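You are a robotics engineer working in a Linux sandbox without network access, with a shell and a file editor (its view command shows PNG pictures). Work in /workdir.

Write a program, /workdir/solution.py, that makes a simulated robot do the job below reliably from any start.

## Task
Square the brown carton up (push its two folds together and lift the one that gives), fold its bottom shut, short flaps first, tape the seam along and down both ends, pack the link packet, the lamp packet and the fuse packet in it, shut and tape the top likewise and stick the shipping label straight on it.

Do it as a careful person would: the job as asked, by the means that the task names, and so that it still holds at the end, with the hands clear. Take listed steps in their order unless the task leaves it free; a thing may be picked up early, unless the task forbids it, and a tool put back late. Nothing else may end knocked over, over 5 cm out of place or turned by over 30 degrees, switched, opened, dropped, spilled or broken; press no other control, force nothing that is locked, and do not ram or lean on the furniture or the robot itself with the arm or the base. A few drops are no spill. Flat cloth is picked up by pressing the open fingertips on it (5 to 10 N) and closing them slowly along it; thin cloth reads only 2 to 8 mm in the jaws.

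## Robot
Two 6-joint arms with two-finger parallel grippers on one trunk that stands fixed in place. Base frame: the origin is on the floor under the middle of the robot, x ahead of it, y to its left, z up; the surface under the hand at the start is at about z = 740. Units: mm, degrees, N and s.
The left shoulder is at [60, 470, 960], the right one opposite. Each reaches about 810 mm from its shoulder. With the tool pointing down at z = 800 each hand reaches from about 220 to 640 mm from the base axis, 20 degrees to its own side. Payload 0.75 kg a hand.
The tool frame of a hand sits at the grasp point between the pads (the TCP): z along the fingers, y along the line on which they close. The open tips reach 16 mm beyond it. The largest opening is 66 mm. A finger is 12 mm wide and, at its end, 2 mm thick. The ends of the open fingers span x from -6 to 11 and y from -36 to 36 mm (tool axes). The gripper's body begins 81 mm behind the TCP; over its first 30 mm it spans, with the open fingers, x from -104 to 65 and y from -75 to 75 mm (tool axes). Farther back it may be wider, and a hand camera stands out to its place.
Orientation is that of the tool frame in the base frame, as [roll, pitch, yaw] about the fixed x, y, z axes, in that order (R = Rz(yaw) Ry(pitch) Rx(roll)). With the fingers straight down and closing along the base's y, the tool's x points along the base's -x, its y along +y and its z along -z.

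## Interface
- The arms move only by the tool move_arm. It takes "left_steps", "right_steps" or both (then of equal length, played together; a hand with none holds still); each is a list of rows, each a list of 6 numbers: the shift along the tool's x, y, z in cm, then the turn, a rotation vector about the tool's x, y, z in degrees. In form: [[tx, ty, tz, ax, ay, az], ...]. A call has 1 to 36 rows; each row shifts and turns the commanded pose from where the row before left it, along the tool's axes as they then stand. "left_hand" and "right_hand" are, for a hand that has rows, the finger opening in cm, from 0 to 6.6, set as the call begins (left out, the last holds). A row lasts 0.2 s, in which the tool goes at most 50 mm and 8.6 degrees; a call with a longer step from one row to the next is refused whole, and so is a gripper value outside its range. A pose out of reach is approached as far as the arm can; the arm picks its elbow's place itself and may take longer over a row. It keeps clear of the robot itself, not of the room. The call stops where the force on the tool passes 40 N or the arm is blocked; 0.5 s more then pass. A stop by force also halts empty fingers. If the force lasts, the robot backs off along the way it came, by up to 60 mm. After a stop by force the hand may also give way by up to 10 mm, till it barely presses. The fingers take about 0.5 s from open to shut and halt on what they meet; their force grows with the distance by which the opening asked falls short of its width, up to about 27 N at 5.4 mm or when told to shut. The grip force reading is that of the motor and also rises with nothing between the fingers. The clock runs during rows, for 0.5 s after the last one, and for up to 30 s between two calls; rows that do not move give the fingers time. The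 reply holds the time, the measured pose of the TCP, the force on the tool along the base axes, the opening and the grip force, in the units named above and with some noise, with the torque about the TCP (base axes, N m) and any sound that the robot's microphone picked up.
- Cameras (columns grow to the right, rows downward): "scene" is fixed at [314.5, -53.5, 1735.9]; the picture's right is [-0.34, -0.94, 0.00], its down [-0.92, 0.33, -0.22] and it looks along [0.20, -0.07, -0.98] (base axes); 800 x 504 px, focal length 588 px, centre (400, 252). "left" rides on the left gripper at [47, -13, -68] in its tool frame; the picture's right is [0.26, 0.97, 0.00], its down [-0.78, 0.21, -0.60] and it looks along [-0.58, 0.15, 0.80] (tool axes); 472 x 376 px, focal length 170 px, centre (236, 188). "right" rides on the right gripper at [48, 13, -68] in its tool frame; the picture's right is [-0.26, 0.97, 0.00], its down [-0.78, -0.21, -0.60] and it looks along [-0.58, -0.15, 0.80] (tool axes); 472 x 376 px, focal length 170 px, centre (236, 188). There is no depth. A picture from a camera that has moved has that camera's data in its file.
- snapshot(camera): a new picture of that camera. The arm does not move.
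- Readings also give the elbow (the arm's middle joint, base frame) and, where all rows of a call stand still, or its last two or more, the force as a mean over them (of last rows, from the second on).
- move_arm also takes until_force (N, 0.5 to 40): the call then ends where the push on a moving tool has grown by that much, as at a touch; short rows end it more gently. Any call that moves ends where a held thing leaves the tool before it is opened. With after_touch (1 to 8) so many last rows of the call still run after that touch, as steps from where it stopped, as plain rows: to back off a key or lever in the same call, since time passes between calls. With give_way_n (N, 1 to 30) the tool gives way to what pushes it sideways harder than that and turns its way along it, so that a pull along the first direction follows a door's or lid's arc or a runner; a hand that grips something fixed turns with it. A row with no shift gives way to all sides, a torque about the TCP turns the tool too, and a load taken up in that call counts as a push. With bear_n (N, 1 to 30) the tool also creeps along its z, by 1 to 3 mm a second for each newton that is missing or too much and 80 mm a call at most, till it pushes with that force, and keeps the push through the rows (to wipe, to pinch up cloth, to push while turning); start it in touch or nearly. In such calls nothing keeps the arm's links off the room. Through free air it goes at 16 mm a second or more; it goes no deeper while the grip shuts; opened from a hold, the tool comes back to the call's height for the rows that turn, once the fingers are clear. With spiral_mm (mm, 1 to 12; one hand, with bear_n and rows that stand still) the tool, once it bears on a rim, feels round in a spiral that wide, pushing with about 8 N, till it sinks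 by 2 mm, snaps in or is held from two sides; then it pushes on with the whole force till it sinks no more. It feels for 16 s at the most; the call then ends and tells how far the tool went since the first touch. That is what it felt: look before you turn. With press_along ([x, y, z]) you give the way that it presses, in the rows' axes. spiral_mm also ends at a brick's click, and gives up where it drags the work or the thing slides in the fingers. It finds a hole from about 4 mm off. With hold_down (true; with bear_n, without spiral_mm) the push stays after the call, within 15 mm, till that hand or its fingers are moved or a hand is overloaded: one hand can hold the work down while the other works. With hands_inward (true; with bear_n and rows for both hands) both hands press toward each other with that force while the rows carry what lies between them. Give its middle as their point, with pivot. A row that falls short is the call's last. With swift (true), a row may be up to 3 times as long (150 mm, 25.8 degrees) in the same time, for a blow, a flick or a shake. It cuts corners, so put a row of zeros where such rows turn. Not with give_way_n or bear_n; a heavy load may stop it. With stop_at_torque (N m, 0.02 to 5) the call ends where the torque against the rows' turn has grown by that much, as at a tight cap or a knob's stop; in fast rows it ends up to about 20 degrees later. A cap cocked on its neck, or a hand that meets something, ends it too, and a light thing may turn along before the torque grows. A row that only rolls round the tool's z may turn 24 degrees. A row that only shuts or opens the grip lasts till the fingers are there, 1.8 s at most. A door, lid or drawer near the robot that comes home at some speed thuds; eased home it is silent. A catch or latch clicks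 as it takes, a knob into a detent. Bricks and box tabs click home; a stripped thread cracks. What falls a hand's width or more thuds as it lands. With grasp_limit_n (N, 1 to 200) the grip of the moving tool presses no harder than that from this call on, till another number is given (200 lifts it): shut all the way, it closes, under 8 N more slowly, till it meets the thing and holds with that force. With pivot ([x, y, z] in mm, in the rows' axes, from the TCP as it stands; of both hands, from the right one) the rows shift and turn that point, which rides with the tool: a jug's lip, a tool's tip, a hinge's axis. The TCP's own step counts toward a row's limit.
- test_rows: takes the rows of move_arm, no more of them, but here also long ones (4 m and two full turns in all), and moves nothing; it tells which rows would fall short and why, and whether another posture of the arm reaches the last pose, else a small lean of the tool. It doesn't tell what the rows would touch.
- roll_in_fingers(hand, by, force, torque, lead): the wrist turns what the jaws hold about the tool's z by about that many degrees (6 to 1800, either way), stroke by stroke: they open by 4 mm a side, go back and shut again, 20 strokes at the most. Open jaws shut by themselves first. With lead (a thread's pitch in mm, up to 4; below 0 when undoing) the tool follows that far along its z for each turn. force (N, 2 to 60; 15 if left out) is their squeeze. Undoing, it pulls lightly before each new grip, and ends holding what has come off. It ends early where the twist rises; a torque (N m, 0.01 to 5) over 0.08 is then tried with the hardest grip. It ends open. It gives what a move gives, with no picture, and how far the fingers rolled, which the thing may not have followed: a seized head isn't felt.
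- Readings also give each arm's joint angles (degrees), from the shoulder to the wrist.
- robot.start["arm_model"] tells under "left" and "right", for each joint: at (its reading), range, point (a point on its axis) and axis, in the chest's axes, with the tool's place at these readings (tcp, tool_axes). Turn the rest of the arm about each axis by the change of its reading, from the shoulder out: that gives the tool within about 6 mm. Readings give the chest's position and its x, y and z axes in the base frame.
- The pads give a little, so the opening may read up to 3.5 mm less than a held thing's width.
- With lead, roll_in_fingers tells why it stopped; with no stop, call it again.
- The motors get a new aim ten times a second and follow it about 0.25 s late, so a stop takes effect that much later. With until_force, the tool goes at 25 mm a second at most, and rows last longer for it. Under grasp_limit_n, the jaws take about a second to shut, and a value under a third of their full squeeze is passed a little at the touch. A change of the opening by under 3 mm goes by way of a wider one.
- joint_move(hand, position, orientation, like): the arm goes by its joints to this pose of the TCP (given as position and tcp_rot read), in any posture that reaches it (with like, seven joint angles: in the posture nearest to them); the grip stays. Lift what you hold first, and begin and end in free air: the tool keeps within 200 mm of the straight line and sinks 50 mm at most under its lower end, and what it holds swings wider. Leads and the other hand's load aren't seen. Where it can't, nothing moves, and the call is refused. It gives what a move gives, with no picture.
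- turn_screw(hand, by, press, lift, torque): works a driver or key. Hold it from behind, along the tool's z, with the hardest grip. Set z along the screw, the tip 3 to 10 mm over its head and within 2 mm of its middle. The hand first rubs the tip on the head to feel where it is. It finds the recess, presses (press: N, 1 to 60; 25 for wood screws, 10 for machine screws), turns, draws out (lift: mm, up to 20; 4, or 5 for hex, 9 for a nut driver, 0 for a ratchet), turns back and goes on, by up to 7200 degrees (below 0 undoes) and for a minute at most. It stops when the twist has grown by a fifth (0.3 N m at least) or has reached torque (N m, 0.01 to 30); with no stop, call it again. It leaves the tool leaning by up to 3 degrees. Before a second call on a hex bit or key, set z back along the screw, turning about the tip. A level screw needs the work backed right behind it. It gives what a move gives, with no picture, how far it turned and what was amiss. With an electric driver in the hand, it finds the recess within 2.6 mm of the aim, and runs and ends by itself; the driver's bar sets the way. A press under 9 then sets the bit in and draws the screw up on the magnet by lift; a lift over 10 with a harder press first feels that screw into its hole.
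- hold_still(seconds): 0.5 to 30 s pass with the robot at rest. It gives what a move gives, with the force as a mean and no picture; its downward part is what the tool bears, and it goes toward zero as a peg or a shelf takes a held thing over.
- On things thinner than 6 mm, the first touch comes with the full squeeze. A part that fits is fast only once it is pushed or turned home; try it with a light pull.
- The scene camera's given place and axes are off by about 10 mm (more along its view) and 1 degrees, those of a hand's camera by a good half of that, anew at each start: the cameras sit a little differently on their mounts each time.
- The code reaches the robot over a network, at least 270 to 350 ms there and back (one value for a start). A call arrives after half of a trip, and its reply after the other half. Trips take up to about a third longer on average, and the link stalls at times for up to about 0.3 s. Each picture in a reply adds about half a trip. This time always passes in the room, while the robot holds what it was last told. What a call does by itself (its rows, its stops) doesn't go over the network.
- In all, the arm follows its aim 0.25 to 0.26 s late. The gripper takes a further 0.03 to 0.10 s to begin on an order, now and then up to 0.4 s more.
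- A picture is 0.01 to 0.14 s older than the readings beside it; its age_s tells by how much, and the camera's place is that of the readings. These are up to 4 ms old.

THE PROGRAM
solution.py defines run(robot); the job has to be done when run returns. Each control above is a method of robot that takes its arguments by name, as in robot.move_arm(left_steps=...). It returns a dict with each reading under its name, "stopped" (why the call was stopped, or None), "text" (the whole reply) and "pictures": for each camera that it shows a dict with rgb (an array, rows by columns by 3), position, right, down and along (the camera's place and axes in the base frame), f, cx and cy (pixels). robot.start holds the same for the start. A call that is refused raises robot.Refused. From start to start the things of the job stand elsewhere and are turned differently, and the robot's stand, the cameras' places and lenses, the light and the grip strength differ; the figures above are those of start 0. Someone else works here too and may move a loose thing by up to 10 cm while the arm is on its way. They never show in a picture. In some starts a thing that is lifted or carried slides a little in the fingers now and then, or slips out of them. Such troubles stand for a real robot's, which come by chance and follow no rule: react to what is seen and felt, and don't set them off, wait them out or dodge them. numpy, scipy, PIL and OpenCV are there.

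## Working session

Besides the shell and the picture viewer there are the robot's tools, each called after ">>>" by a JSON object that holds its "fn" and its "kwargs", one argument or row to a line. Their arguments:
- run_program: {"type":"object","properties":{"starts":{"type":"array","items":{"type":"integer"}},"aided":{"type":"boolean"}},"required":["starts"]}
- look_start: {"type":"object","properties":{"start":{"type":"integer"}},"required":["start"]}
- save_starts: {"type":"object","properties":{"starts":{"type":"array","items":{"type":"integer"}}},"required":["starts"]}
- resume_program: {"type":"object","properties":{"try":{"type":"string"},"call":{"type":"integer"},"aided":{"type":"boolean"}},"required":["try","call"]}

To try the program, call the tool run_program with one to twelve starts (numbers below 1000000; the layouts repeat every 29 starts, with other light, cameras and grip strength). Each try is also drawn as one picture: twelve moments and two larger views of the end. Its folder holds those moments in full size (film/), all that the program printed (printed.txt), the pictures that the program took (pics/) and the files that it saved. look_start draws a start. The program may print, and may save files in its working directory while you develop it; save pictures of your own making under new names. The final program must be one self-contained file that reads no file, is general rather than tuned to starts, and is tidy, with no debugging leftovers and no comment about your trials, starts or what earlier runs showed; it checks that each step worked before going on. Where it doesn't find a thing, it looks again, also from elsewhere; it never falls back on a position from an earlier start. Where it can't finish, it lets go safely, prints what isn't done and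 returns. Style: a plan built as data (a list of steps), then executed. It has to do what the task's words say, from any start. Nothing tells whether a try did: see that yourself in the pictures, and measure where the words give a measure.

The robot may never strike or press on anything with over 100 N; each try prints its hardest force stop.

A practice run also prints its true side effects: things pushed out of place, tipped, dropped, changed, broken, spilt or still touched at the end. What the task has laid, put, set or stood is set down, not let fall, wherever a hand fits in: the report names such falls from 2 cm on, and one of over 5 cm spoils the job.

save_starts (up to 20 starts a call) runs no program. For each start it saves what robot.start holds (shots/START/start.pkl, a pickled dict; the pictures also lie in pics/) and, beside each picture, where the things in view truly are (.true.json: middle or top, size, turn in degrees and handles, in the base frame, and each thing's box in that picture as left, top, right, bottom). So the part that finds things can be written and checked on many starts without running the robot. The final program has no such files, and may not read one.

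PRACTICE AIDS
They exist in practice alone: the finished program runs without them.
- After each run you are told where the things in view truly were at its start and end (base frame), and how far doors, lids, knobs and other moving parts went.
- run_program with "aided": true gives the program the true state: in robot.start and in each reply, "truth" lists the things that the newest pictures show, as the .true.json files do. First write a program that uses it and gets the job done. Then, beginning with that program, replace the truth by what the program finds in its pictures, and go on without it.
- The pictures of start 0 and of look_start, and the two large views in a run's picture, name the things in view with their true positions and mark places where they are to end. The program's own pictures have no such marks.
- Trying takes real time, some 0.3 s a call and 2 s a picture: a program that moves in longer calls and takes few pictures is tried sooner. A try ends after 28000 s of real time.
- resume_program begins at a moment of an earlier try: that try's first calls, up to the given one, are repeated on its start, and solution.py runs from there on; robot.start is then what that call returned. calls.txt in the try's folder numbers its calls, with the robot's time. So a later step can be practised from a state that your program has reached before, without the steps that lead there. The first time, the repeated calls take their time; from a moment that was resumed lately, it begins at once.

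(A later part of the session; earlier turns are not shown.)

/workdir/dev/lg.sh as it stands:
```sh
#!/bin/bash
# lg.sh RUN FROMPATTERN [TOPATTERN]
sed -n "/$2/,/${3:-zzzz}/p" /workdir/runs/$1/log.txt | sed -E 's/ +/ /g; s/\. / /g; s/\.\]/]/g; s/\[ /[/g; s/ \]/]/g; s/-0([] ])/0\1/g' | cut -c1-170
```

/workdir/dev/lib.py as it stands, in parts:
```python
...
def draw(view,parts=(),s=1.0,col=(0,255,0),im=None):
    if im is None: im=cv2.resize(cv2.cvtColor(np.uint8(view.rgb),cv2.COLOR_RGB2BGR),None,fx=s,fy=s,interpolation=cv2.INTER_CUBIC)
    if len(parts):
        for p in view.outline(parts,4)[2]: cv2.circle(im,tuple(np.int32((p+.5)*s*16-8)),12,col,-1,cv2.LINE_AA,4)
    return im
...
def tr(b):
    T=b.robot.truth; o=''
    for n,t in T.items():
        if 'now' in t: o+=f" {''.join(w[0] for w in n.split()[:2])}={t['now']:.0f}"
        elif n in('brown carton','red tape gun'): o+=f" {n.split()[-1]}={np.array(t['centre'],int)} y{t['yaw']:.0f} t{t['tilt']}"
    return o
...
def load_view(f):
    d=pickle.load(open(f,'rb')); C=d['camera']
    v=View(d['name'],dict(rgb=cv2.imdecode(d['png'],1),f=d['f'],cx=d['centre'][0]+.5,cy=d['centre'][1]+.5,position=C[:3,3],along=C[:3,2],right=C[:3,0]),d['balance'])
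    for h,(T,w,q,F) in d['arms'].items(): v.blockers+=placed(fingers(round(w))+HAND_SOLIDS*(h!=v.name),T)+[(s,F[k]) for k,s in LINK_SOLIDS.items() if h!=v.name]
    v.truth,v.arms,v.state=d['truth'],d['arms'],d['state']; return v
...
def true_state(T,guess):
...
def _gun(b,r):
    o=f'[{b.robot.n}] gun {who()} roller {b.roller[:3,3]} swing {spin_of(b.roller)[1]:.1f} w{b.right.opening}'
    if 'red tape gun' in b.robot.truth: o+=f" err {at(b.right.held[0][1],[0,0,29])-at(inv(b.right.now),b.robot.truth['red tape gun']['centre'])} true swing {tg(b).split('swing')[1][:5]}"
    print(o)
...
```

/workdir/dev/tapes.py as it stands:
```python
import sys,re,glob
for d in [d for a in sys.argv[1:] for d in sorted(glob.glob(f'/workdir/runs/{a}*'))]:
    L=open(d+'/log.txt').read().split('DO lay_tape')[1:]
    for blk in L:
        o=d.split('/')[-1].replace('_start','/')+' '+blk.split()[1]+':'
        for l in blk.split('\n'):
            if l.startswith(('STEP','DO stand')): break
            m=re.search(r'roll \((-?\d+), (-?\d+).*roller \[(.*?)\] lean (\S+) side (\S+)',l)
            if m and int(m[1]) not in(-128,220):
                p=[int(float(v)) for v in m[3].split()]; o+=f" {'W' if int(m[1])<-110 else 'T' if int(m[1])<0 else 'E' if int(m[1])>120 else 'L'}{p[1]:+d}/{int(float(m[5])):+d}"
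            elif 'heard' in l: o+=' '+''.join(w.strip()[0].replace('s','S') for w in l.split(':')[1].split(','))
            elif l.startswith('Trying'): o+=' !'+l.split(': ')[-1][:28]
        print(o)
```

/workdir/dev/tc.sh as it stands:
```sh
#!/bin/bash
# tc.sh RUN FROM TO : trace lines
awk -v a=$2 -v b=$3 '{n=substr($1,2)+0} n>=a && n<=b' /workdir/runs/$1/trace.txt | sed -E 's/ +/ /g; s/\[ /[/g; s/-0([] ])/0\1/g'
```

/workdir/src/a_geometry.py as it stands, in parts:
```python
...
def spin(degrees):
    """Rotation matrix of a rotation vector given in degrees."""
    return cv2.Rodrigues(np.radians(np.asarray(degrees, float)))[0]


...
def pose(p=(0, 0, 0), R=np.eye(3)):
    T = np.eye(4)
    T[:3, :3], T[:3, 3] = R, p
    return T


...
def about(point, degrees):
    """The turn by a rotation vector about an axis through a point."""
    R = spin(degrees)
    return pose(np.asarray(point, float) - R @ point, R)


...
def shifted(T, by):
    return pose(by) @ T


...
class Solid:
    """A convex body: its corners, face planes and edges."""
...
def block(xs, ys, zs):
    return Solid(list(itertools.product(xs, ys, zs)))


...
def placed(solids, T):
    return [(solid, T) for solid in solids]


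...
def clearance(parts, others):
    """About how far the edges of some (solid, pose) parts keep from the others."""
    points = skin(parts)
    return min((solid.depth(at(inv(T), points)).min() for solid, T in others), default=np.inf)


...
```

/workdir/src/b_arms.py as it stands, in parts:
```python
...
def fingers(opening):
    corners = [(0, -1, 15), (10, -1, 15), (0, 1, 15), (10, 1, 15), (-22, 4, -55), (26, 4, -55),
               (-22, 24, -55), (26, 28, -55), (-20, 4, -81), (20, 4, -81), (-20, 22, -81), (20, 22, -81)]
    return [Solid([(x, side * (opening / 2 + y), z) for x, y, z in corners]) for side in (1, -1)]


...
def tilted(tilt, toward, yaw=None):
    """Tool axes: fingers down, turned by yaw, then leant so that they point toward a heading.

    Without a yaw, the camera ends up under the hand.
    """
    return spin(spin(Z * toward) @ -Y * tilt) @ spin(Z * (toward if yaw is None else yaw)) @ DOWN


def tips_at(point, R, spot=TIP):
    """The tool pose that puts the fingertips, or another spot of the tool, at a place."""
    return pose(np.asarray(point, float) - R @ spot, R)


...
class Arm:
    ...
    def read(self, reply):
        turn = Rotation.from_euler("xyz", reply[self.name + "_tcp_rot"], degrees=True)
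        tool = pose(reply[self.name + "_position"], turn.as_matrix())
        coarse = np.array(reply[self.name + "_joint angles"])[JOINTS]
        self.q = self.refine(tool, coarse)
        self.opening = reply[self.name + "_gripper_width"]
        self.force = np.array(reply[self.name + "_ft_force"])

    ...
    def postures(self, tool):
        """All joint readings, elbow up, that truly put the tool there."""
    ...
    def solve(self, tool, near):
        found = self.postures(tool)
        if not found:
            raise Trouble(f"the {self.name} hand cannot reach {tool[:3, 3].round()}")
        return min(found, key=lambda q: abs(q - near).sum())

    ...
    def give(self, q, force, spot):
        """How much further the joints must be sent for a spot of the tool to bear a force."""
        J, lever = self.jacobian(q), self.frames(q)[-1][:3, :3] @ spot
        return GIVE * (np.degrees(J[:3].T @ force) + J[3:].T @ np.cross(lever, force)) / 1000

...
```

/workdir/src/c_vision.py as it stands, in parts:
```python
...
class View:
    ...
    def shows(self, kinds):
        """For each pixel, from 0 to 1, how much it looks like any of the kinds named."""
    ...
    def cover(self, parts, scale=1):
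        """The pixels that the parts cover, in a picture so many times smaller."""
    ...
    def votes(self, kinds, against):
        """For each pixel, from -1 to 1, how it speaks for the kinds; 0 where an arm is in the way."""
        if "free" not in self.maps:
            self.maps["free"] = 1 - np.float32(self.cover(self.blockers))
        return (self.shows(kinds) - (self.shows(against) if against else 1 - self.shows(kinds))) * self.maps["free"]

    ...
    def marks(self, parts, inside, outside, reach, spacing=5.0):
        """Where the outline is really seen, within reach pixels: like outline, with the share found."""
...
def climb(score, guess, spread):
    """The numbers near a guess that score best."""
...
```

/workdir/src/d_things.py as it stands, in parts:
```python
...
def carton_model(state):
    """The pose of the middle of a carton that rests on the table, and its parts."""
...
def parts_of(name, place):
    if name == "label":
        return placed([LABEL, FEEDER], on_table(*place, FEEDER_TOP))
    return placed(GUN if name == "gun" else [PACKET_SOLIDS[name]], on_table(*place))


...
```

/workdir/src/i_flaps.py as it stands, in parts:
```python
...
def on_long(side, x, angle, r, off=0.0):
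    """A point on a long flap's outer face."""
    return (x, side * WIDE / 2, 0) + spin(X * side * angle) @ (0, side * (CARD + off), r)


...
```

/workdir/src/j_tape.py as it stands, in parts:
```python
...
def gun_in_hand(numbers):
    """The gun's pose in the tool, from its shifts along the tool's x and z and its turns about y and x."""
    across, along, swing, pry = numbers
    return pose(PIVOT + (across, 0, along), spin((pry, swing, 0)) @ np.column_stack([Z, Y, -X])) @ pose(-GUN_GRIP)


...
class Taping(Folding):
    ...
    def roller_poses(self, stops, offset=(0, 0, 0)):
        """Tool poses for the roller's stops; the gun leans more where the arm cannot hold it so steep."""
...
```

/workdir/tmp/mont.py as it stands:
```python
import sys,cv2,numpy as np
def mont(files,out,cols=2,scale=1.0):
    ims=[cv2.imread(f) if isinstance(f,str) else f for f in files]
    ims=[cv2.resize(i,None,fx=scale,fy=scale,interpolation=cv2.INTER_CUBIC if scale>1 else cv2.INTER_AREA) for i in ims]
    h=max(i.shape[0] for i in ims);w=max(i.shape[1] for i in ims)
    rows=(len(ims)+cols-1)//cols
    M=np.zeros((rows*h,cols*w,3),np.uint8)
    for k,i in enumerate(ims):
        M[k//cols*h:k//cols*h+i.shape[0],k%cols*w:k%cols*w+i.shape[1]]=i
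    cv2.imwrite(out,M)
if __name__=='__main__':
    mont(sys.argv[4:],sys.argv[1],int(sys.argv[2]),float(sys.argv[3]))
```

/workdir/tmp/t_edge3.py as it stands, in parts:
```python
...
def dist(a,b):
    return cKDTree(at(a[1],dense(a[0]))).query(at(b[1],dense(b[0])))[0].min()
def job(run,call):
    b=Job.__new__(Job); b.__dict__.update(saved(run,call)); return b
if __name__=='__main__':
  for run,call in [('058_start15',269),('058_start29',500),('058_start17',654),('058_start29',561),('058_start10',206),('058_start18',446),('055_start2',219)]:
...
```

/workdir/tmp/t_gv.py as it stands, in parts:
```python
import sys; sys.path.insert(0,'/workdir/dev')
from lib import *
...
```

```bash
cd /workdir && nproc && cat > tmp/t_gv2.py <<'E'
import sys,re; sys.path.insert(0,'/workdir/dev')
from lib import *
from multiprocessing import Pool
cases=[]
for d in sorted(glob.glob('/workdir/runs/05[2-9]_*')+glob.glob('/workdir/runs/047_*')):
    for m in re.finditer(r'\[(\d+)\] gun _gun.*swing (\S+) w.*true swing',open(d+'/log.txt').read()):
        if os.path.exists(f'{d}/v{int(m[1]):03d}_right.pkl'): cases.append((f'{d}/v{int(m[1]):03d}_right.pkl',float(m[2])))
cases.append(('/workdir/runs/058_start11/v228_right.pkl',0))
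def truth(v):
    t=v.truth['red tape gun']; I=inv(v.arms['right'][0]); c=at(I,t['centre']); d=c-at(I,t['handles'][0])
    return np.degrees(np.arctan2(d[0],d[2])),c
def g1(v,T):
    parts=lambda p: placed(GUN,T@gun_in_hand(p))
    K=sys.argv[1]
    def merit(found):
        handle, roll, _, plate = (v.cover([part]) > 0 for part in parts(found[1]))
        return found[0] + v.votes(K, None)[roll & ~plate & ~handle].sum() / 6000
    return max((fit([v], lambda p: parts(p)[:2], (1, 5, swing, 0), (3, 3, 5, 1.5), "red "+K, None,(14, 10, 7, 5, 4)) for swing in range(-37, 34, 7)), key=merit)
def one(c):
    v=load_view(c[0]); v.blockers=[]; s,cen=truth(v); sh,n=G(v,v.arms['right'][0])
    return np.r_[s,c[1]-s,n[2]-s,sh,n,at(gun_in_hand(n),[0,0,29])-cen]
def report():
    R=np.array(Pool().map(one,cases)); print(len(R),'old',np.percentile(R[:,1],[0,5,25,50,75,95,100]),'new',np.percentile(R[:,2],[0,5,25,50,75,95,100]))
    print('share',np.percentile(100*R[:,3],[0,5,50]),'nums',np.percentile(R[:,4:],[2,50,98],axis=0))
    for c,r in zip(cases,R):
        if abs(r[2]-np.median(R[:,2]))>1.7: print(c[0][14:],r)
    return R
if __name__=='__main__': G=g1; report()
E
time python tmp/t_gv2.py "tape card"
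```

```text
2
127 old [-10.6  -4.1  -1.8  -0.5   0.2   0.9  67.3] new [-5.5 -2.7 -0.6 -0.1  0.4  1.1 35.1]
share [ 3.2 35.3 47.1] nums [[ -2.7   2.9 -24.3  -1.4  -6.   -4.5  -6.4]
 [  0.7   4.9  -0.6  -0.3   1.9  -0.4   1.5]
 [  4.4   7.7  10.9   0.7  10.5   4.7   7. ]]
058_start11/v262_right.pkl [-16.7  -3.1  -2.8   0.4   1.5   5.1 -19.5  -0.3  -4.2   0.4   3.5]
058_start12/v221_right.pkl [-13.   -1.   -2.    0.4   2.7   6.7 -15.   -0.3  -1.3  -1.5   2.8]
058_start15/v253_right.pkl [-27.1   2.    5.3   0.3   1.7   4.5 -21.8   0.3  13.7  -3.4   4.3]
058_start17/v482_right.pkl [-17.4  -2.3  -3.1   0.5   3.8   4.6 -20.5  -0.    9.7  -2.7  -3.5]
058_start18/v176_right.pkl [-15.7  -3.6  -3.8   0.5   5.3   5.2 -19.5  -0.3  -0.2   1.4   1.7]
058_start18/v433_right.pkl [-15.8  -3.4  -3.5   0.5   5.    5.  -19.3  -0.2  -0.3   1.1   1.5]
058_start29/v233_right.pkl [-16.9  -0.9  -2.    0.5   1.7   4.2 -18.9   0.1  -4.6   2.4   3.5]
058_start29/v487_right.pkl [-17.7  -0.5  -5.5   0.4   5.9   6.7 -23.3  -0.2  -6.5   2.5   4.2]
058_start4/v240_right.pkl [-4.  -6.2 -3.8  0.5  2.2  4.6 -7.8 -1.2 -3.6  4.3  4.4]
058_start4/v582_right.pkl [-4.8 -4.9 -2.7  0.4 -1.5  5.5 -7.5 -1.5 -6.3  4.8  4.9]
058_start7/v226_right.pkl [-18.   -3.3  -3.2   0.6   2.6   3.8 -21.2  -0.1   2.8  -0.3   0.8]
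058_start7/v228_right.pkl [ 4.8  2.   2.1  0.3  0.2  3.2  6.9 -1.2  6.8  2.2 -1.1]
058_start11/v228_right.pkl [ -67.3   67.3   35.1    0.     1.9    5.   -32.2    0.8 -170.5   -3.9 -172.5]
real	0m13.921s
user	0m26.634s
sys	0m0.365s
```

```bash
cd /workdir && rm tmp/m.png; cat > tmp/t_gv.py <<'E'
import sys; sys.path.insert(0,'/workdir/tmp')
from t_gv2 import *
ims=[]
for run,call in [('058_start4',240),('058_start4',582),('058_start29',487),('058_start15',253),('058_start7',228),('058_start11',228)]:
    v=load_view(f'/workdir/runs/{run}/v{call}_right.pkl'); v.blockers=[]; T=v.arms['right'][0]; n=g1(v,T)[1]
    parts=placed(GUN,T@gun_in_hand(n)); im=draw(v,parts,2)
    for p in v.marks(parts[:2],'red tape card',None,4)[2]: cv2.circle(im,tuple(np.int32(p*2+.5)),2,(255,0,255),-1)
    ims.append(np.uint8(255*(im[100:560,200:740]/255.)**.7))
mont(ims,'/workdir/tmp/m.png',3)
E
python tmp/t_gv.py "tape card"
```

```text
(no output)
```

View /workdir/tmp/m.png

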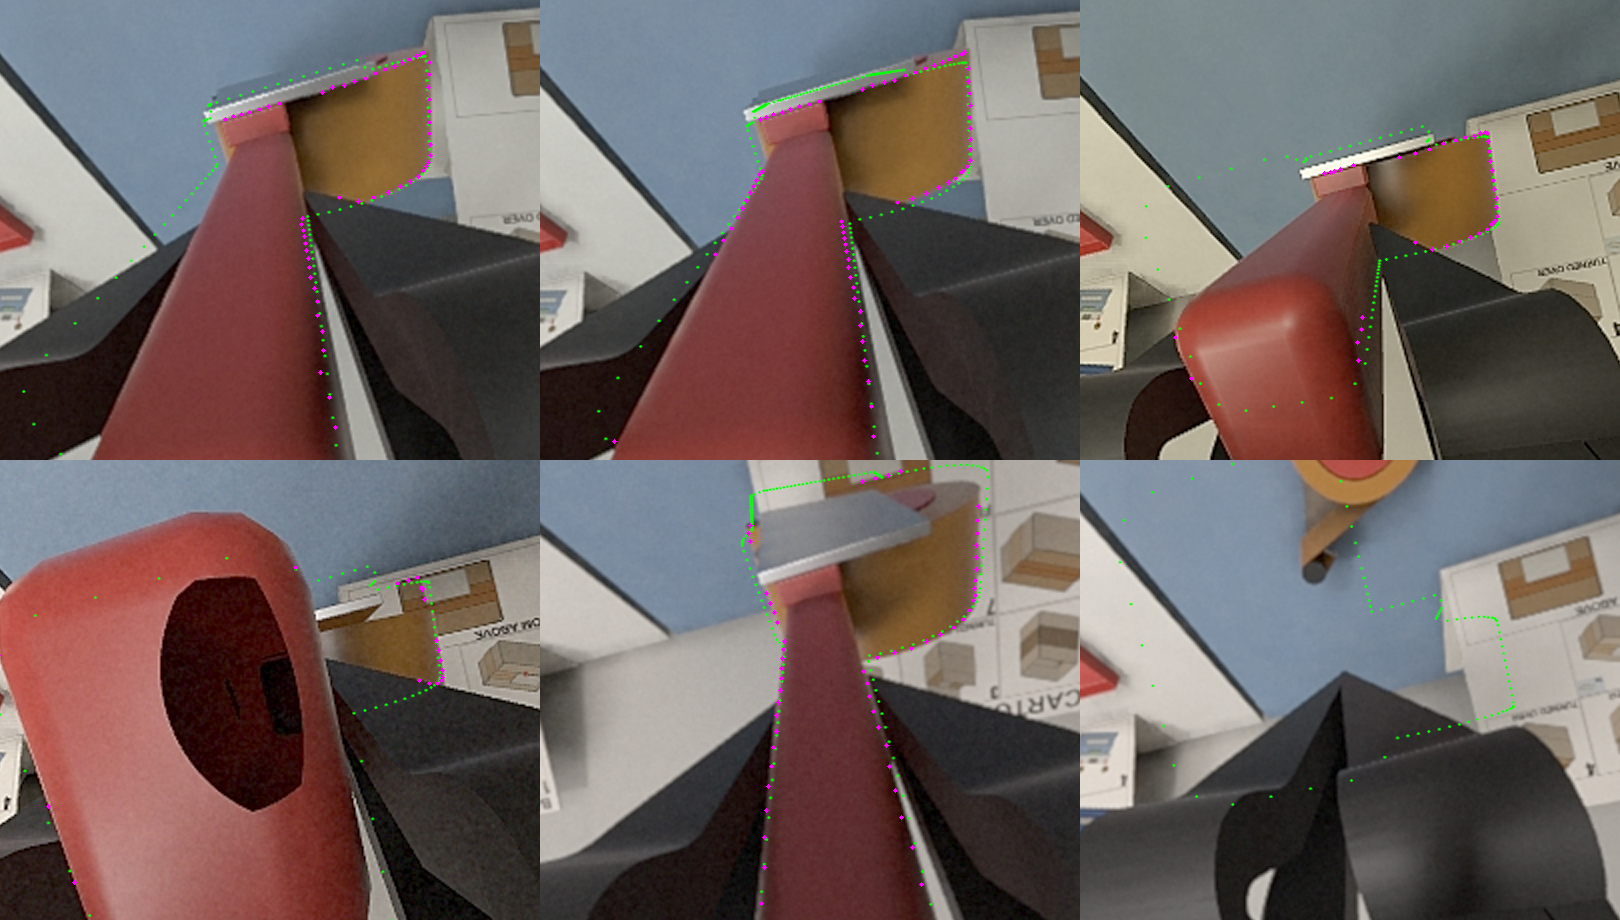

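```bash
cd /workdir && cat > tmp/t_gv3.py <<'E'
import sys; sys.path.insert(0,'/workdir/tmp')
import t_gv2
from t_gv2 import *
NECK=block((-39,-20),(-31,-3),(5,44)); FRONT=Solid(HANDLE.points.clip((-85,-99,-99)))
def labels(v,T,p,G=None):
    P=T@gun_in_hand(p); neck,roll,plate=G or (NECK,TAPE_ROLL,PLATE)
    pl=v.cover([(plate,P)])>0; red=(v.cover([(neck,P),(FRONT,P)])>0)&~pl
    return red,(v.cover([(roll,P)])>0)&~red&~pl
def scorer(v,T):
    red=v.votes('red',None); tape=v.shows('tape')+0.6*v.votes('tape card',None)-0.6*v.shows('table grey red')
    free=v.cover(placed(fingers(22),T))==0
    def score(p,G=None):
        a,b=labels(v,T,p,G); return (0.3*red[a].sum()+tape[b&free].sum())/3000
    return score
def g2(v,T):
    s=scorer(v,T)
    n=max(((1,5,a,0) for a in range(-36,36,2)),key=s)
    M=np.array([[3,0,-1.5,0],[0,2,0,0],[0,0,2,0],[0,0,0,1]])
    x=climb(lambda x:s(n+x@M),np.zeros(4),np.ones(4)); n=n+x@M
    return s(n),n
if __name__=='__main__': t_gv2.G=g2; report()
E
time python tmp/t_gv3.py
```

```text
127 old [-10.6  -4.1  -1.8  -0.5   0.2   0.9  67.3] new [-5.2 -4.  -2.6 -1.5 -0.8 -0.1 29.3]
share [-14.9  91.8 167.4] nums [[ -1.   -2.4 -27.1  -1.   -6.3  -5.6  -7.8]
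 [  2.9   4.   -1.9   0.1   2.3  -1.2   0. ]
 [  5.5   8.5   9.5   2.   11.    3.8   6.9]]
055_start2/v458_right.pkl [ 0.4 -2.2 -3.9  1.6  4.   2.2 -3.5  0.   5.7 -5.5 -6.9]
055_start8/v237_right.pkl [-3.1  0.8 -3.4  1.6  4.   6.5 -6.5  0.2 -3.2  1.8  2.2]
058_start10/v193_right.pkl [-22.5   0.1  -3.2   0.9   4.4   5.  -25.7   1.    9.2  -3.9  -3.6]
058_start11/v262_right.pkl [-16.7  -3.1  -3.5   0.9   1.4   5.  -20.2   0.   -5.3   0.    3.1]
058_start15/v253_right.pkl [-27.1   2.    2.4   0.6  -1.6   5.  -24.7   0.1   6.5  -3.1   2.9]
058_start15/v263_right.pkl [28.2 -5.9  0.9  2.5  2.9 -1.2 29.1  1.5  3.7 -4.8 -6.7]
058_start16/v546_right.pkl [-4.4 -0.4 -3.4  1.7  4.   3.3 -7.7 -0.1  1.2 -2.2 -0.8]
058_start17/v238_right.pkl [-17.8  -1.5  -5.2   1.2   6.6   8.5 -23.    0.1   7.9  -2.5  -2.2]
058_start17/v482_right.pkl [-17.4  -2.3  -3.8   1.2   3.2   7.  -21.1   0.    8.3  -2.8  -1.5]
058_start17/v644_right.pkl [ 0.7 -2.8 -5.2  1.8  7.   4.5 -4.5  1.8  6.2 -4.7 -7.1]
058_start18/v178_right.pkl [ 5.1 -2.4 -3.8  1.5  4.4  8.5  1.3  0.  -1.9  0.8  6.4]
058_start29/v233_right.pkl [-16.9  -0.9  -3.6   1.2   2.5   7.  -20.5   0.   -6.    2.5   5.5]
058_start29/v235_right.pkl [ 4.3 -3.9 -3.6  1.4  3.6  5.2  0.7  0.5 -4.8  1.9  6. ]
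058_start4/v240_right.pkl [-4.  -6.2 -4.   1.9  1.   7.  -8.  -1.  -5.   4.1  6.9]
058_start4/v242_right.pkl [ 6.9  0.  -4.8  2.   2.9  5.7  2.1 -1.  -3.8  4.2  6.9]
058_start4/v246_right.pkl [ 7.2  0.1 -3.9  1.9  2.5  4.5  3.2 -0.5  0.3  1.7  6.3]
058_start4/v584_right.pkl [ 4.1  0.4 -4.5  2.1  4.4  1.2 -0.5  0.  -3.4  2.5  2.1]
058_start4/v685_right.pkl [ 2.5 -0.3 -5.2  2.   2.5  4.5 -2.8 -1.  -4.1  3.5  2.9]
058_start4/v803_right.pkl [-3.3 -0.5 -3.2  1.9  2.1  1.  -6.6  0.  -2.2  2.1 -2.3]
058_start4/v805_right.pkl [ 0.4  0.7  0.3  2.  -0.5  1.8  0.8  1.   1.5  0.3  1.5]
058_start7/v228_right.pkl [ 4.8  2.  -4.2  1.5  3.2  6.   0.6  0.   0.5  0.3  2.6]
058_start11/v228_right.pkl [ -67.3   67.3   29.3   -0.1  -24.1    6.   -37.9    0.  -203.3   -2.7 -176.7]
real	0m5.839s
user	0m10.778s
sys	0m0.407s
```

```bash
cd /workdir && cat > tmp/t_gv4.py <<'E'
import sys; sys.path.insert(0,'/workdir/tmp')
from t_gv3 import *
sys.argv[1:]=['tape card']
def g3(v,T,ac):
    s=scorer(v,T)
    n=climb(s,max(((ac,5,a,0) for a in range(-36,36,2)),key=s),(0,2,2,1))
    return s(n),n
def one(c):
    v=load_view(c[0]); v.blockers=[]; s,cen=truth(v); T=v.arms['right'][0]
    rol=cen+spin(Y*s)@[0,-51,143]; piv=cen+spin(Y*s)@[1,-17,-85]-PIVOT
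    o=[s,piv[0],piv[2]]
    a=g3(v,T,0)[1]
    parts=lambda p: placed(GUN,T@gun_in_hand(p))
    ns=[g1(v,T)[1],g2(v,T)[1],a,g3(v,T,1.5)[1]]
    v.blockers=[parts(a)[3]]
    ns.append(fit([v],lambda p:parts(p)[:2],a,(1,3,3,1),'red tape card',None,(5,4))[1])
    for n in ns: o+=[at(gun_in_hand(n),[143,-51,29])[0]-rol[0]]
    return o
R=np.array(Pool().map(one,cases)); k=abs(R[:,0]-5)<14
print(np.percentile(R[k],[0,5,25,50,75,95,100],axis=0)); print(R[k].std(0))
for c,r in zip(cases,R):
    if abs(r[0]-5)<14 and abs(r[5])>6: print(c[0][14:],r)
E
time python tmp/t_gv4.py
```

```text
[[ -4.8 -10.8  -4.2 -13.2 -17.2  -9.7 -13.2  -8.9]
 [ -4.1  -8.7  -1.5  -4.5 -11.7  -6.2  -9.4  -5.5]
 [ -2.   -4.3   1.7   0.9  -5.7  -1.4  -2.9  -1.1]
 [  0.6  -1.5   3.2   2.8  -0.9   2.9   1.2   2.5]
 [  2.9   0.7   4.6   5.2   1.9   6.1   3.9   5. ]
 [  7.    3.4  10.4   8.2   6.6  11.3   8.8   9.3]
 [ 11.3   4.7  11.8  12.   10.8  15.1  13.2  11.4]]
[3.6 3.6 3.2 4.3 5.8 5.5 5.4 4.4]
055_start2/v210_right.pkl [-1.3 -8.9  8.7  8.2  5.8  6.1  3.7  8.1]
055_start2/v212_right.pkl [  0.  -10.8   3.2   5.6   5.3   6.6   5.1   5.9]
055_start2/v460_right.pkl [ 1.  -9.1  2.8  5.4  0.7  7.1  4.7  5.6]
055_start9/v223_right.pkl [-1.8 -1.3  3.8  4.2 -1.8  9.4  4.   6.1]
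055_start9/v225_right.pkl [-1.3 -2.4  2.1  3.2  1.8  6.4  2.9  3.4]
058_start10/v195_right.pkl [-0.8 -6.3 10.2  8.5  5.2  8.4  6.9  6.7]
058_start10/v197_right.pkl [-0.3 -8.7  4.6  8.9 10.8 13.1 11.5 10.9]
058_start10/v199_right.pkl [-0.4 -5.6  4.4  6.3  5.2 15.1  8.7  8.4]
058_start10/v452_right.pkl [-2.3 -8.9  3.8  7.5  4.7  9.9  6.5  7.6]
058_start10/v454_right.pkl [-1.9 -7.5  2.7  4.6  4.2  6.1  5.5  5.3]
058_start10/v552_right.pkl [-3.6 -5.9 11.3  8.2  2.1  6.2  5.8  6. ]
058_start10/v554_right.pkl [ 2.3 -5.  11.7  7.2  1.9  6.9  5.4  5.5]
058_start10/v556_right.pkl [ 3.1 -7.7  5.9  6.8  8.9 11.2  8.8  8.3]
058_start10/v558_right.pkl [ 2.2 -5.2  4.2  7.6  6.6 12.2 11.7 10.3]
058_start16/v239_right.pkl [ 1.7 -3.   5.4  4.8  4.5  6.2  5.7  4.9]
058_start16/v487_right.pkl [-3.7 -0.9  3.3  3.2 -1.   7.8  1.3  3.3]
058_start17/v240_right.pkl [-0.5 -5.8 11.6  8.2  0.6 10.7  5.2 11.4]
058_start17/v242_right.pkl [ 0.2 -7.9  4.4  8.2  8.6 11.3 10.8  9.8]
058_start17/v244_right.pkl [-0.2 -4.4  3.9  5.   2.4  9.1  6.6  7.3]
058_start17/v486_right.pkl [ 0.8 -9.2  4.2  7.4  6.6 10.8  7.4  8. ]
058_start17/v488_right.pkl [ 0.2 -5.4  3.1  6.   2.9  9.4  6.   7.7]
058_start17/v644_right.pkl [ 0.7 -6.9 11.8  9.2 -6.7  8.1  4.7  5.4]
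058_start17/v646_right.pkl [ 1.1 -8.1  4.8  7.9 10.5 11.7 13.2  8.5]
058_start17/v648_right.pkl [ 0.6 -4.7  4.   6.   7.5 14.2 11.7  9.4]
058_start18/v439_right.pkl [4.3 1.4 9.4 1.6 3.  6.2 2.8 3.3]
058_start29/v235_right.pkl [  4.3   3.2  -0.4  -5.6 -13.8  -6.2 -10.7  -6.3]
058_start29/v489_right.pkl [ 3.   3.6 -1.4 -6.2 -8.8 -7.4 -4.9 -6. ]
058_start34/v265_right.pkl [ 2.2 -4.   5.7  7.4  0.8 11.   2.6 10.1]
058_start34/v267_right.pkl [ 2.6 -4.1  3.4  5.4  3.7  9.7  8.1  5. ]
058_start4/v240_right.pkl [ -4.    0.1  -0.9 -13.2 -15.   -6.1 -12.5  -3.6]
058_start4/v242_right.pkl [  6.9  -0.4  -1.    2.2 -15.8  -7.   -9.4  -2.8]
058_start4/v318_right.pkl [-4.2  1.3  0.4 -2.7 -9.1 -6.6 -5.1 -5.1]
058_start4/v320_right.pkl [ 1.2  1.1  0.8 -1.3 -7.8 -6.  -7.5 -5.1]
058_start4/v685_right.pkl [  2.5  -1.2   1.2   1.4 -17.2  -9.7 -13.2  -6.4]
058_start4/v803_right.pkl [ -3.3  -0.5   2.9   1.  -10.2  -9.2  -9.7  -8.9]
real	0m18.201s
user	0m35.147s
sys	0m0.522s
```

```bash
cd /workdir && cat > tmp/t_gv5.py <<'E'
import sys; sys.path.insert(0,'/workdir/tmp')
from t_gv3 import *
def hybrid(v,T):
    parts=lambda p: placed(GUN,T@gun_in_hand(p))
    tape=v.shows('tape')+v.votes('tape card',None)
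    def merit(p):
        handle, roll, _, plate = (v.cover([part]) > 0 for part in parts(p))
        return tape[roll&~plate&~handle].sum()+0.3*v.votes('red',None)[handle].sum()*float(sys.argv[1])
    a=max(((0,5,s,0) for s in range(-36,36)),key=merit)
    v.blockers=[parts(a)[3]]
    return fit([v],lambda p:parts(p)[:2],a,(1,3,3,1),'red tape card',None,(8,5,4))
def one(c):
    v=load_view(c[0]); B=v.blockers; v.blockers=[]; s,cen=truth(v); T=v.arms['right'][0]
    rol=at(T,cen+spin(Y*s)@[0,-51,143]); sh,n=hybrid(v,T); est=at(T@gun_in_hand(n),[143,-51,29])
    rim=lambda st: pose(carton_model(st)[0][:3,3]+48*Z,spin(Z*st[2]))
    ts=true_state(v.truth,v.state); y=at(inv(rim(ts)),rol)
    if y[2]>0: return [0,s,n[2]-s,sh,0,0,0]
    v.blockers=B+placed(GUN,T@gun_in_hand(n)); v.maps.pop('free',None)
    share,st=fit([v],carton_shape,v.state,np.r_[6,6,.5,np.zeros(10)],'card tape','table grey')
    return [1,s,n[2]-s,sh,at(inv(rim(v.state)),est)[1]-y[1],at(inv(rim(st)),est)[1]-y[1],share]
R=np.array(Pool().map(one,cases)); k=R[:,0]>0
print(np.percentile(R[:-1,2],[0,5,25,50,75,95,100]),np.percentile(100*R[:,3],[0,1,5,50]))
print(R[k,4],R[k,5],R[k,6],R[k].mean(0),R[k].std(0),sep='\n')
E
time python tmp/t_gv5.py 0; python tmp/t_gv5.py 1 | head -1
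```

```text
[-2.8 -1.2 -0.4  0.   0.4  1.9  5.5] [ 1.6 21.1 28.7 50. ]
[  0.3   0.9 -12.5  -0.4   1.    3.9  -1.4  -2.9   1.3  -0.9  -2.4  -1.1   1.1  -3.7  -0.9   0.6  -2.5  -2.4   0.5   3.7  -3.4   5.5   4.7 -11.    0.5   2.7  -0.4 -17.9   1.    0.1  -0.9  -8.9  -2.7
  -6.1  -1.2  -1.8  -0.5   1.2   0.5  -2.4   0.    1.7  -3.3  -2.4   0.3  -1.4   0.4   1.6  -1.1 -13.1   1.8  -0.7  -0.6   1.5   1.8  -2.3  -1.5   7.8   1.4  -0.    0.7   1.3  -1.3   5.2  -0.8  -0.9
   3.5  -0.8   6.6  -0.2   1.4  -3.1  -0.6  68.5]
[ -0.5  -0.6 -12.5  -0.4  -0.6   0.3  -1.4  -2.9   0.9  -0.9  -2.4  -2.7   1.1  -3.7  -1.5  -1.5  -2.5  -2.4  -1.2   1.7  -3.5   5.5   4.7  -2.3   0.5   2.7   0.4 -17.9   1.    0.1  -0.9  -8.2  -2.7
  -6.1  -1.7  -1.8  -2.    1.2  -1.1  -2.4  -1.1   1.7  -3.3  -2.2  -0.6  -1.1   0.4   1.6  -3.  -15.2   1.8  -0.7  -0.3   0.    1.2  -2.3  -1.1   7.8   1.4  -0.6   0.7   1.3  -0.3   5.2  -0.8  -0.
   3.5  -3.2   6.6  -1.4   1.4  -3.1   0.1  68.5]
[1.  0.9 0.  0.  1.  0.8 0.  0.  0.9 0.  0.  0.8 0.  0.  0.9 1.  0.  0.  0.9 1.  0.9 0.  0.  0.7 0.  0.  0.9 0.  0.  0.  0.  0.9 0.  0.  1.  0.  1.  0.  1.  0.  1.  0.  0.  1.  0.9 0.8 0.  0.  1.
 0.9 0.  0.  1.  0.9 0.9 0.  1.  0.  0.  0.9 0.  0.  0.8 0.  0.  0.7 0.  0.8 0.  0.8 0.  0.  0.8 0. ]
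[ 1.  -2.6  0.6  0.5  0.2 -0.1  0.4]
[ 0.  11.4  3.9  0.1  9.   8.9  0.4]
[-2.5 -1.2 -0.5 -0.   0.4  1.2  3.7] [ 0.  20.  30.8 50. ]
real	0m8.376s
user	0m15.566s
sys	0m0.387s
```

```bash
cd /workdir && cat > tmp/t_hold.py <<'E'
import sys; sys.path.insert(0,'/workdir/tmp')
from t_edge3 import *
b=job('058_start29',561); L,R=b.left,b.right
BEAM=[(FURNITURE[1],np.eye(4))]
def near(x,slant,tilt,roll,r): return tips_at(on_long(NEAR,x,90,r,3),tilted(tilt,slant,slant+roll))
def cmd(tool,push):
    q=L.solve(tool,L.goal); return L.parts(q+L.give(q,push,TIP)-L.sag(q))
def setup(place,roll):
    b.carton[:4]=*place,roll; sw=np.interp(place[0],(355,420),(0,10)); R.held=placed(GUN,gun_in_hand((1,5,sw,0)))
    b.roller=pose(at(R.held[0][1],(143,-51,29)),spin(Y*sw))
def guns(stops): return [t@about(PIVOT,-X*np.degrees(s[5]/232))@R.held[0][1] for s,t in zip(stops,b.roller_poses(stops))]
if __name__=='__main__':
 for place in [(355,-178,-90),(375,-178,-90),(375,-184,-94),(423,-163,-90)]:
  for up in (90,-90):
    setup(place,up); G=guns(UP_THE_FIRST_END)
    o=[]
    for x,tilt,roll in [(-28,64,115),(-28,68,95),(-14,68,95),(-5,68,95)]:
        slant=next((s for s in range(84,40,-2) if L.postures(shifted(b.rim@near(x,s,tilt,roll,82),(7,-10,0)))),40)
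        tool=b.rim@near(x,slant,tilt,roll,82); lp=placed(fingers(0)+HAND_SOLIDS,tool)
        d=lambda ls,Gs: int(min(dist((g,T),l) for g in (PLATE,TAPE_ROLL,ROLLER) for l in ls for T in Gs))
        o.append(f's{slant} f{d(lp[:2],G[-1:])} r{d(lp[2:3],G[1::2])} h{d(lp[4:5],G[:2])} c{d(lp[5:],G[-1:])} b{clearance(cmd(tool,-33*Z),BEAM):.0f} n{len(L.postures(tool))}')
    print(place,up,' | '.join(o), np.array(L.postures(tool))[0].round())
E
python tmp/t_hold.py
```

```text
(355, -178, -90) 90 s74 f0 r3 h38 c30 b13 n2 | s74 f0 r10 h23 c46 b4 n2 | s70 f2 r6 h10 c53 b4 n2 | s66 f3 r2 h0 c56 b4 n2 [  77.   63.   49.  -78.   51. -162.]
(355, -178, -90) -90 s74 f0 r3 h38 c30 b13 n2 | s74 f0 r10 h23 c46 b4 n2 | s70 f2 r6 h10 c53 b4 n2 | s66 f3 r2 h0 c56 b4 n2 [  77.   63.   49.  -78.   51. -162.]
(375, -178, -90) 90 s72 f0 r1 h33 c28 b21 n2 | s72 f0 r8 h18 c44 b9 n2 | s68 f1 r4 h4 c51 b7 n2 | s64 f1 r0 h0 c54 b9 n2 [  74.   63.   49.  -79.   47. -163.]
(375, -178, -90) -90 s72 f0 r1 h33 c28 b21 n2 | s72 f0 r8 h18 c44 b9 n2 | s68 f1 r4 h4 c51 b7 n2 | s64 f1 r0 h0 c54 b9 n2 [  74.   63.   49.  -79.   47. -163.]
(375, -184, -94) 90 s74 f0 r3 h38 c29 b21 n2 | s74 f0 r10 h23 c46 b8 n2 | s70 f2 r6 h10 c53 b7 n2 | s66 f3 r2 h0 c56 b11 n2 [  74.   63.   48.  -79.   45. -164.]
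(375, -184, -94) -90 s74 f0 r3 h38 c29 b21 n2 | s74 f0 r10 h23 c46 b8 n2 | s70 f2 r6 h10 c53 b7 n2 | s66 f3 r2 h0 c56 b11 n2 [  74.   63.   48.  -79.   45. -164.]
(423, -163, -90) 90 s72 f0 r1 h33 c28 b40 n2 | s72 f0 r8 h18 c44 b33 n2 | s68 f1 r4 h4 c51 b33 n2 | s64 f1 r1 h0 c54 b37 n2 [  69.   63.   49.  -80.   42. -164.]
(423, -163, -90) -90 s72 f0 r1 h33 c28 b40 n2 | s72 f0 r8 h18 c44 b33 n2 | s68 f1 r4 h4 c51 b33 n2 | s64 f1 r1 h0 c54 b37 n2 [  69.   63.   49.  -80.   42. -164.]
```

```bash
cd /workdir && cat > tmp/t_hold2.py <<'E'
import sys; sys.path.insert(0,'/workdir/tmp')
from t_hold import *
d=lambda ls,Gs: int(min(dist((g,T),l) for g in (PLATE,TAPE_ROLL,ROLLER) for l in ls for T in Gs))
setup((365,-178,-90),90)
for x in (-34,-28,-22):
    slant=next((s for s in range(84,40,-1) if L.postures(shifted(b.rim@near(x,s,68,95,82),(4,-7,0)))),40)
    lp=placed(fingers(0)+HAND_SOLIDS,b.rim@near(x,slant,68,95,82))
    print(x,slant,[d(lp[:2],guns([(a,14,l,90,13,28)])) for a,l in((-82,20),(-86,16),(-86,13),(-90,13),(-94,13))],d(lp[2:3],guns(UP_THE_FIRST_END[1:3])))
setup((347,-178,-93),90); stops=[(x,14,l,90,13,28) for x,l in((-86,15),(-68,20),(-50,26),(-25,27),(0,28),(30,30))]; G=guns(stops)
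RH=[p for t in b.roller_poses(stops) for p in placed(fingers(22)+HAND_SOLIDS,t)]
for r,tilt,roll,slant in itertools.product((20,30),(45,38,32),(95,115),(72,)):
    tool=b.rim@near(-28,slant,tilt,roll,r); lp=placed(fingers(0)+HAND_SOLIDS,tool)
    if not L.postures(shifted(tool,(7,-10,0))): print(r,tilt,roll,slant,'no'); continue
    print(r,tilt,roll,slant,'gun',d(lp[2:],G),'hand',round(clearance(RH,lp)),'beam',[round(clearance(cmd(tool,np.array(f)),BEAM)) for f in((0,-6,-33),(0,-6,-25),(0,-6,-18))])
E
python tmp/t_hold2.py
```

```text
-34 77 [0, 0, 2, 4, 6] 13
-28 75 [0, 2, 3, 5, 9] 13
-22 73 [0, 3, 5, 8, 11] 15
20 45 95 72 gun 27 hand 115 beam [-6, 0, 1]
20 45 115 72 gun 30 hand 89 beam [-7, -1, 4]
20 38 95 72 gun 13 hand 99 beam [1, 7, 14]
20 38 115 72 gun 16 hand 76 beam [4, 6, 12]
20 32 95 72 gun 1 hand 81 beam [10, 18, 26]
20 32 115 72 gun 3 hand 68 beam [8, 16, 25]
30 45 95 72 gun 17 hand 108 beam [-2, 3, 11]
30 45 115 72 gun 20 hand 83 beam [1, 4, 7]
30 38 95 72 gun 3 hand 91 beam [10, 12, 16]
30 38 115 72 gun 6 hand 74 beam [6, 15, 17]
30 32 95 72 no
30 32 115 72 no
```

```bash
cd /workdir
dev/lg.sh 058_start12 "STEP 4" "DO stand.*call 3" | head -14; dev/tc.sh 058_start12 288 295; cat > tmp/t_c.py <<'E'
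import sys; sys.path.insert(0,'/workdir/tmp')
from t_edge3 import *
for run,call in [('058_start12',294),('058_start12',318),('058_start34',337)]:
    b=job(run,call); L=b.left; print(b.stations,b.places['label'],b.table[:2,3],L.q,at(L.now,TIP))
    for n in list(b.places): print(n,[round(min(clearance([p],parts_of(n,b.places[n])),clearance(parts_of(n,b.places[n]),[p]))) for p in L.parts(L.q)])
    print([round(clearance([p],placed(FURNITURE,np.eye(4)))) for p in L.parts(L.q)])
E
python tmp/t_c.py; python - <<'E'
import json,glob,numpy as np
for s in list(range(19)):
    f=glob.glob(f'/workdir/shots/{s}/pics/*scene*.true.json')
    if not f: continue
    T=json.load(open(f[0])); T=T if isinstance(T,list) else T.get('things',T)
    print(s,[(t['name'][:9],[int(v) for v in t['centre'][:2]],int(t['yaw'])) for t in T if t['name'] in('shipping label','red tape gun')])
E
```

```text
STEP 4 turn it over call 268 t 506
DO stand packing 90 call 268 t 506
[271] loc stand:215 [350 -185 -92 -90 88] 0.82 err [0.3 -3 -0.1 0.1 0.5] fl [90 90 90 90] [90 90]
[279] loc carry:196 [350 -185 -92 -90 88] 0.69 err [0.5 -3.3 -0.1 0.1 0.3] fl [90 90 90 90] [90 90]
[289] loc carry:208 [398 -163 -89 0 87] 0.71 err [1.7 -2.7 -0.1 -0.2 -0.2] fl [2 0 1 0] [2 4]
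[293] loc carry:196 [399 -163 -90 0 87] 0.64 err [2.1 -2.6 -0.3 0.1 -0.2] fl [2 0 1 0] [2 4]
 [294] stopped in row 3 (left hand): the force on the tool passed its limit at 44 N (the readings are from after the stop); the commanded pose is now the measured one
 at ['stand:218', 'carry:199', 'move:380', 'play:411'] 294
Trying to turn it over: a move was stopped: stopped in row 3 (left hand): the force on the tool passed its limit at 44 N (the readings are from after the stop); the comma
DO stand packing 90 call 306 t 577
[290] follow:313 l [405 -24 882] e[0 -1 1] F[-2 2 2] w66 r [407 -302 883] e[0 0 2] F[-4 0 2] w66 
[295] recover:16 l [409 -39 869] e[-1 0 0] F[1 0 -4] w66 
{'flat': array([ 325., -165.,  -90.]), 'turning': array([ 385., -160.,  -90.]), 'taping': array([ 355., -178.,  -90.]), 'packing': array([355.,  -5., -90.])} [520.8  18.  -10.8] [195.2 272.4] [ 37.6  55.7  73.5 -84.4 -70.8 117.3] [409.5 -38.9 869.5]
label [14, 81, -1, 34, 48, 46, 237, 124, 58]
link [144, 144, 107, 75, 133, 112, 150, 124, 74]
lamp [107, 128, 76, 59, 103, 90, 192, 111, 56]
fuse [126, 135, 93, 76, 91, 99, 236, 140, 53]
gun [418, 418, 514, 543, 501, 497, 527, 486, 509]
[72, 157, 60, 104, 129, 90, 65, 142, 104]
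{'flat': array([ 325., -165.,  -90.]), 'turning': array([ 385., -160.,  -90.]), 'taping': array([ 355., -178.,  -90.]), 'packing': array([355.,  -5., -90.])} [520.8  18.  -10.8] [195.2 272.4] [ 38.   55.5  73.9 -84.2 -70.3 115.9] [406.2 -41.1 867.5]
label [13, 79, -1, 36, 48, 47, 237, 126, 57]
link [144, 144, 106, 74, 132, 114, 150, 122, 73]
lamp [109, 126, 78, 58, 103, 92, 193, 109, 53]
fuse [128, 134, 95, 75, 91, 101, 237, 141, 52]
gun [415, 415, 511, 540, 500, 494, 530, 479, 503]
[71, 154, 59, 102, 133, 88, 65, 140, 103]
{'flat': array([ 310., -195.,  -90.]), 'turning': array([ 385., -160.,  -90.]), 'taping': array([ 355., -178.,  -90.]), 'packing': array([344.8,  -5. , -90. ])} [488.6 142.5  -3.8] [198.9 276.5] [ 36.1  57.4  71.8 -83.4 -68.4 120.1] [413.5 -37.5 860.2]
label [26, 78, -4, 18, 42, 30, 190, 107, 18]
lamp [162, 137, 134, 148, 227, 114, 143, 144, 123]
fuse [99, 122, 88, 93, 158, 67, 168, 121, 93]
link [99, 119, 70, 63, 112, 71, 171, 106, 64]
gun [425, 425, 521, 550, 540, 504, 541, 480, 502]
[63, 148, 51, 95, 121, 83, 60, 140, 95]
0 [('shipping ', [641, 92], -82)]
1 [('shipping ', [573, 90], -90)]
2 [('shipping ', [570, 143], -88), ('red tape ', [481, -518], 19)]
3 [('shipping ', [609, 62], -98)]
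4 [('shipping ', [630, 99], -76)]
5 [('shipping ', [487, 144], -93), ('red tape ', [450, -566], 14)]
6 [('shipping ', [573, 90], -90)]
7 [('shipping ', [647, 72], -61)]
8 [('shipping ', [623, 40], -90)]
9 [('shipping ', [550, 69], -117), ('red tape ', [502, -490], 5)]
10 [('shipping ', [615, 95], -97), ('red tape ', [492, -500], 6)]
11 [('shipping ', [640, 76], -72), ('red tape ', [511, -556], -3)]
12 [('shipping ', [521, 20], -101), ('red tape ', [399, -548], 20)]
13 [('shipping ', [530, 17], -90)]
14 [('shipping ', [623, 40], -90), ('red tape ', [514, -556], 10)]
15 [('shipping ', [631, 86], -74), ('red tape ', [527, -519], 14)]
16 [('shipping ', [591, 106], -87)]
17 [('shipping ', [564, 44], -93), ('red tape ', [499, -575], 22)]
18 [('shipping ', [663, 144], -87)]
```

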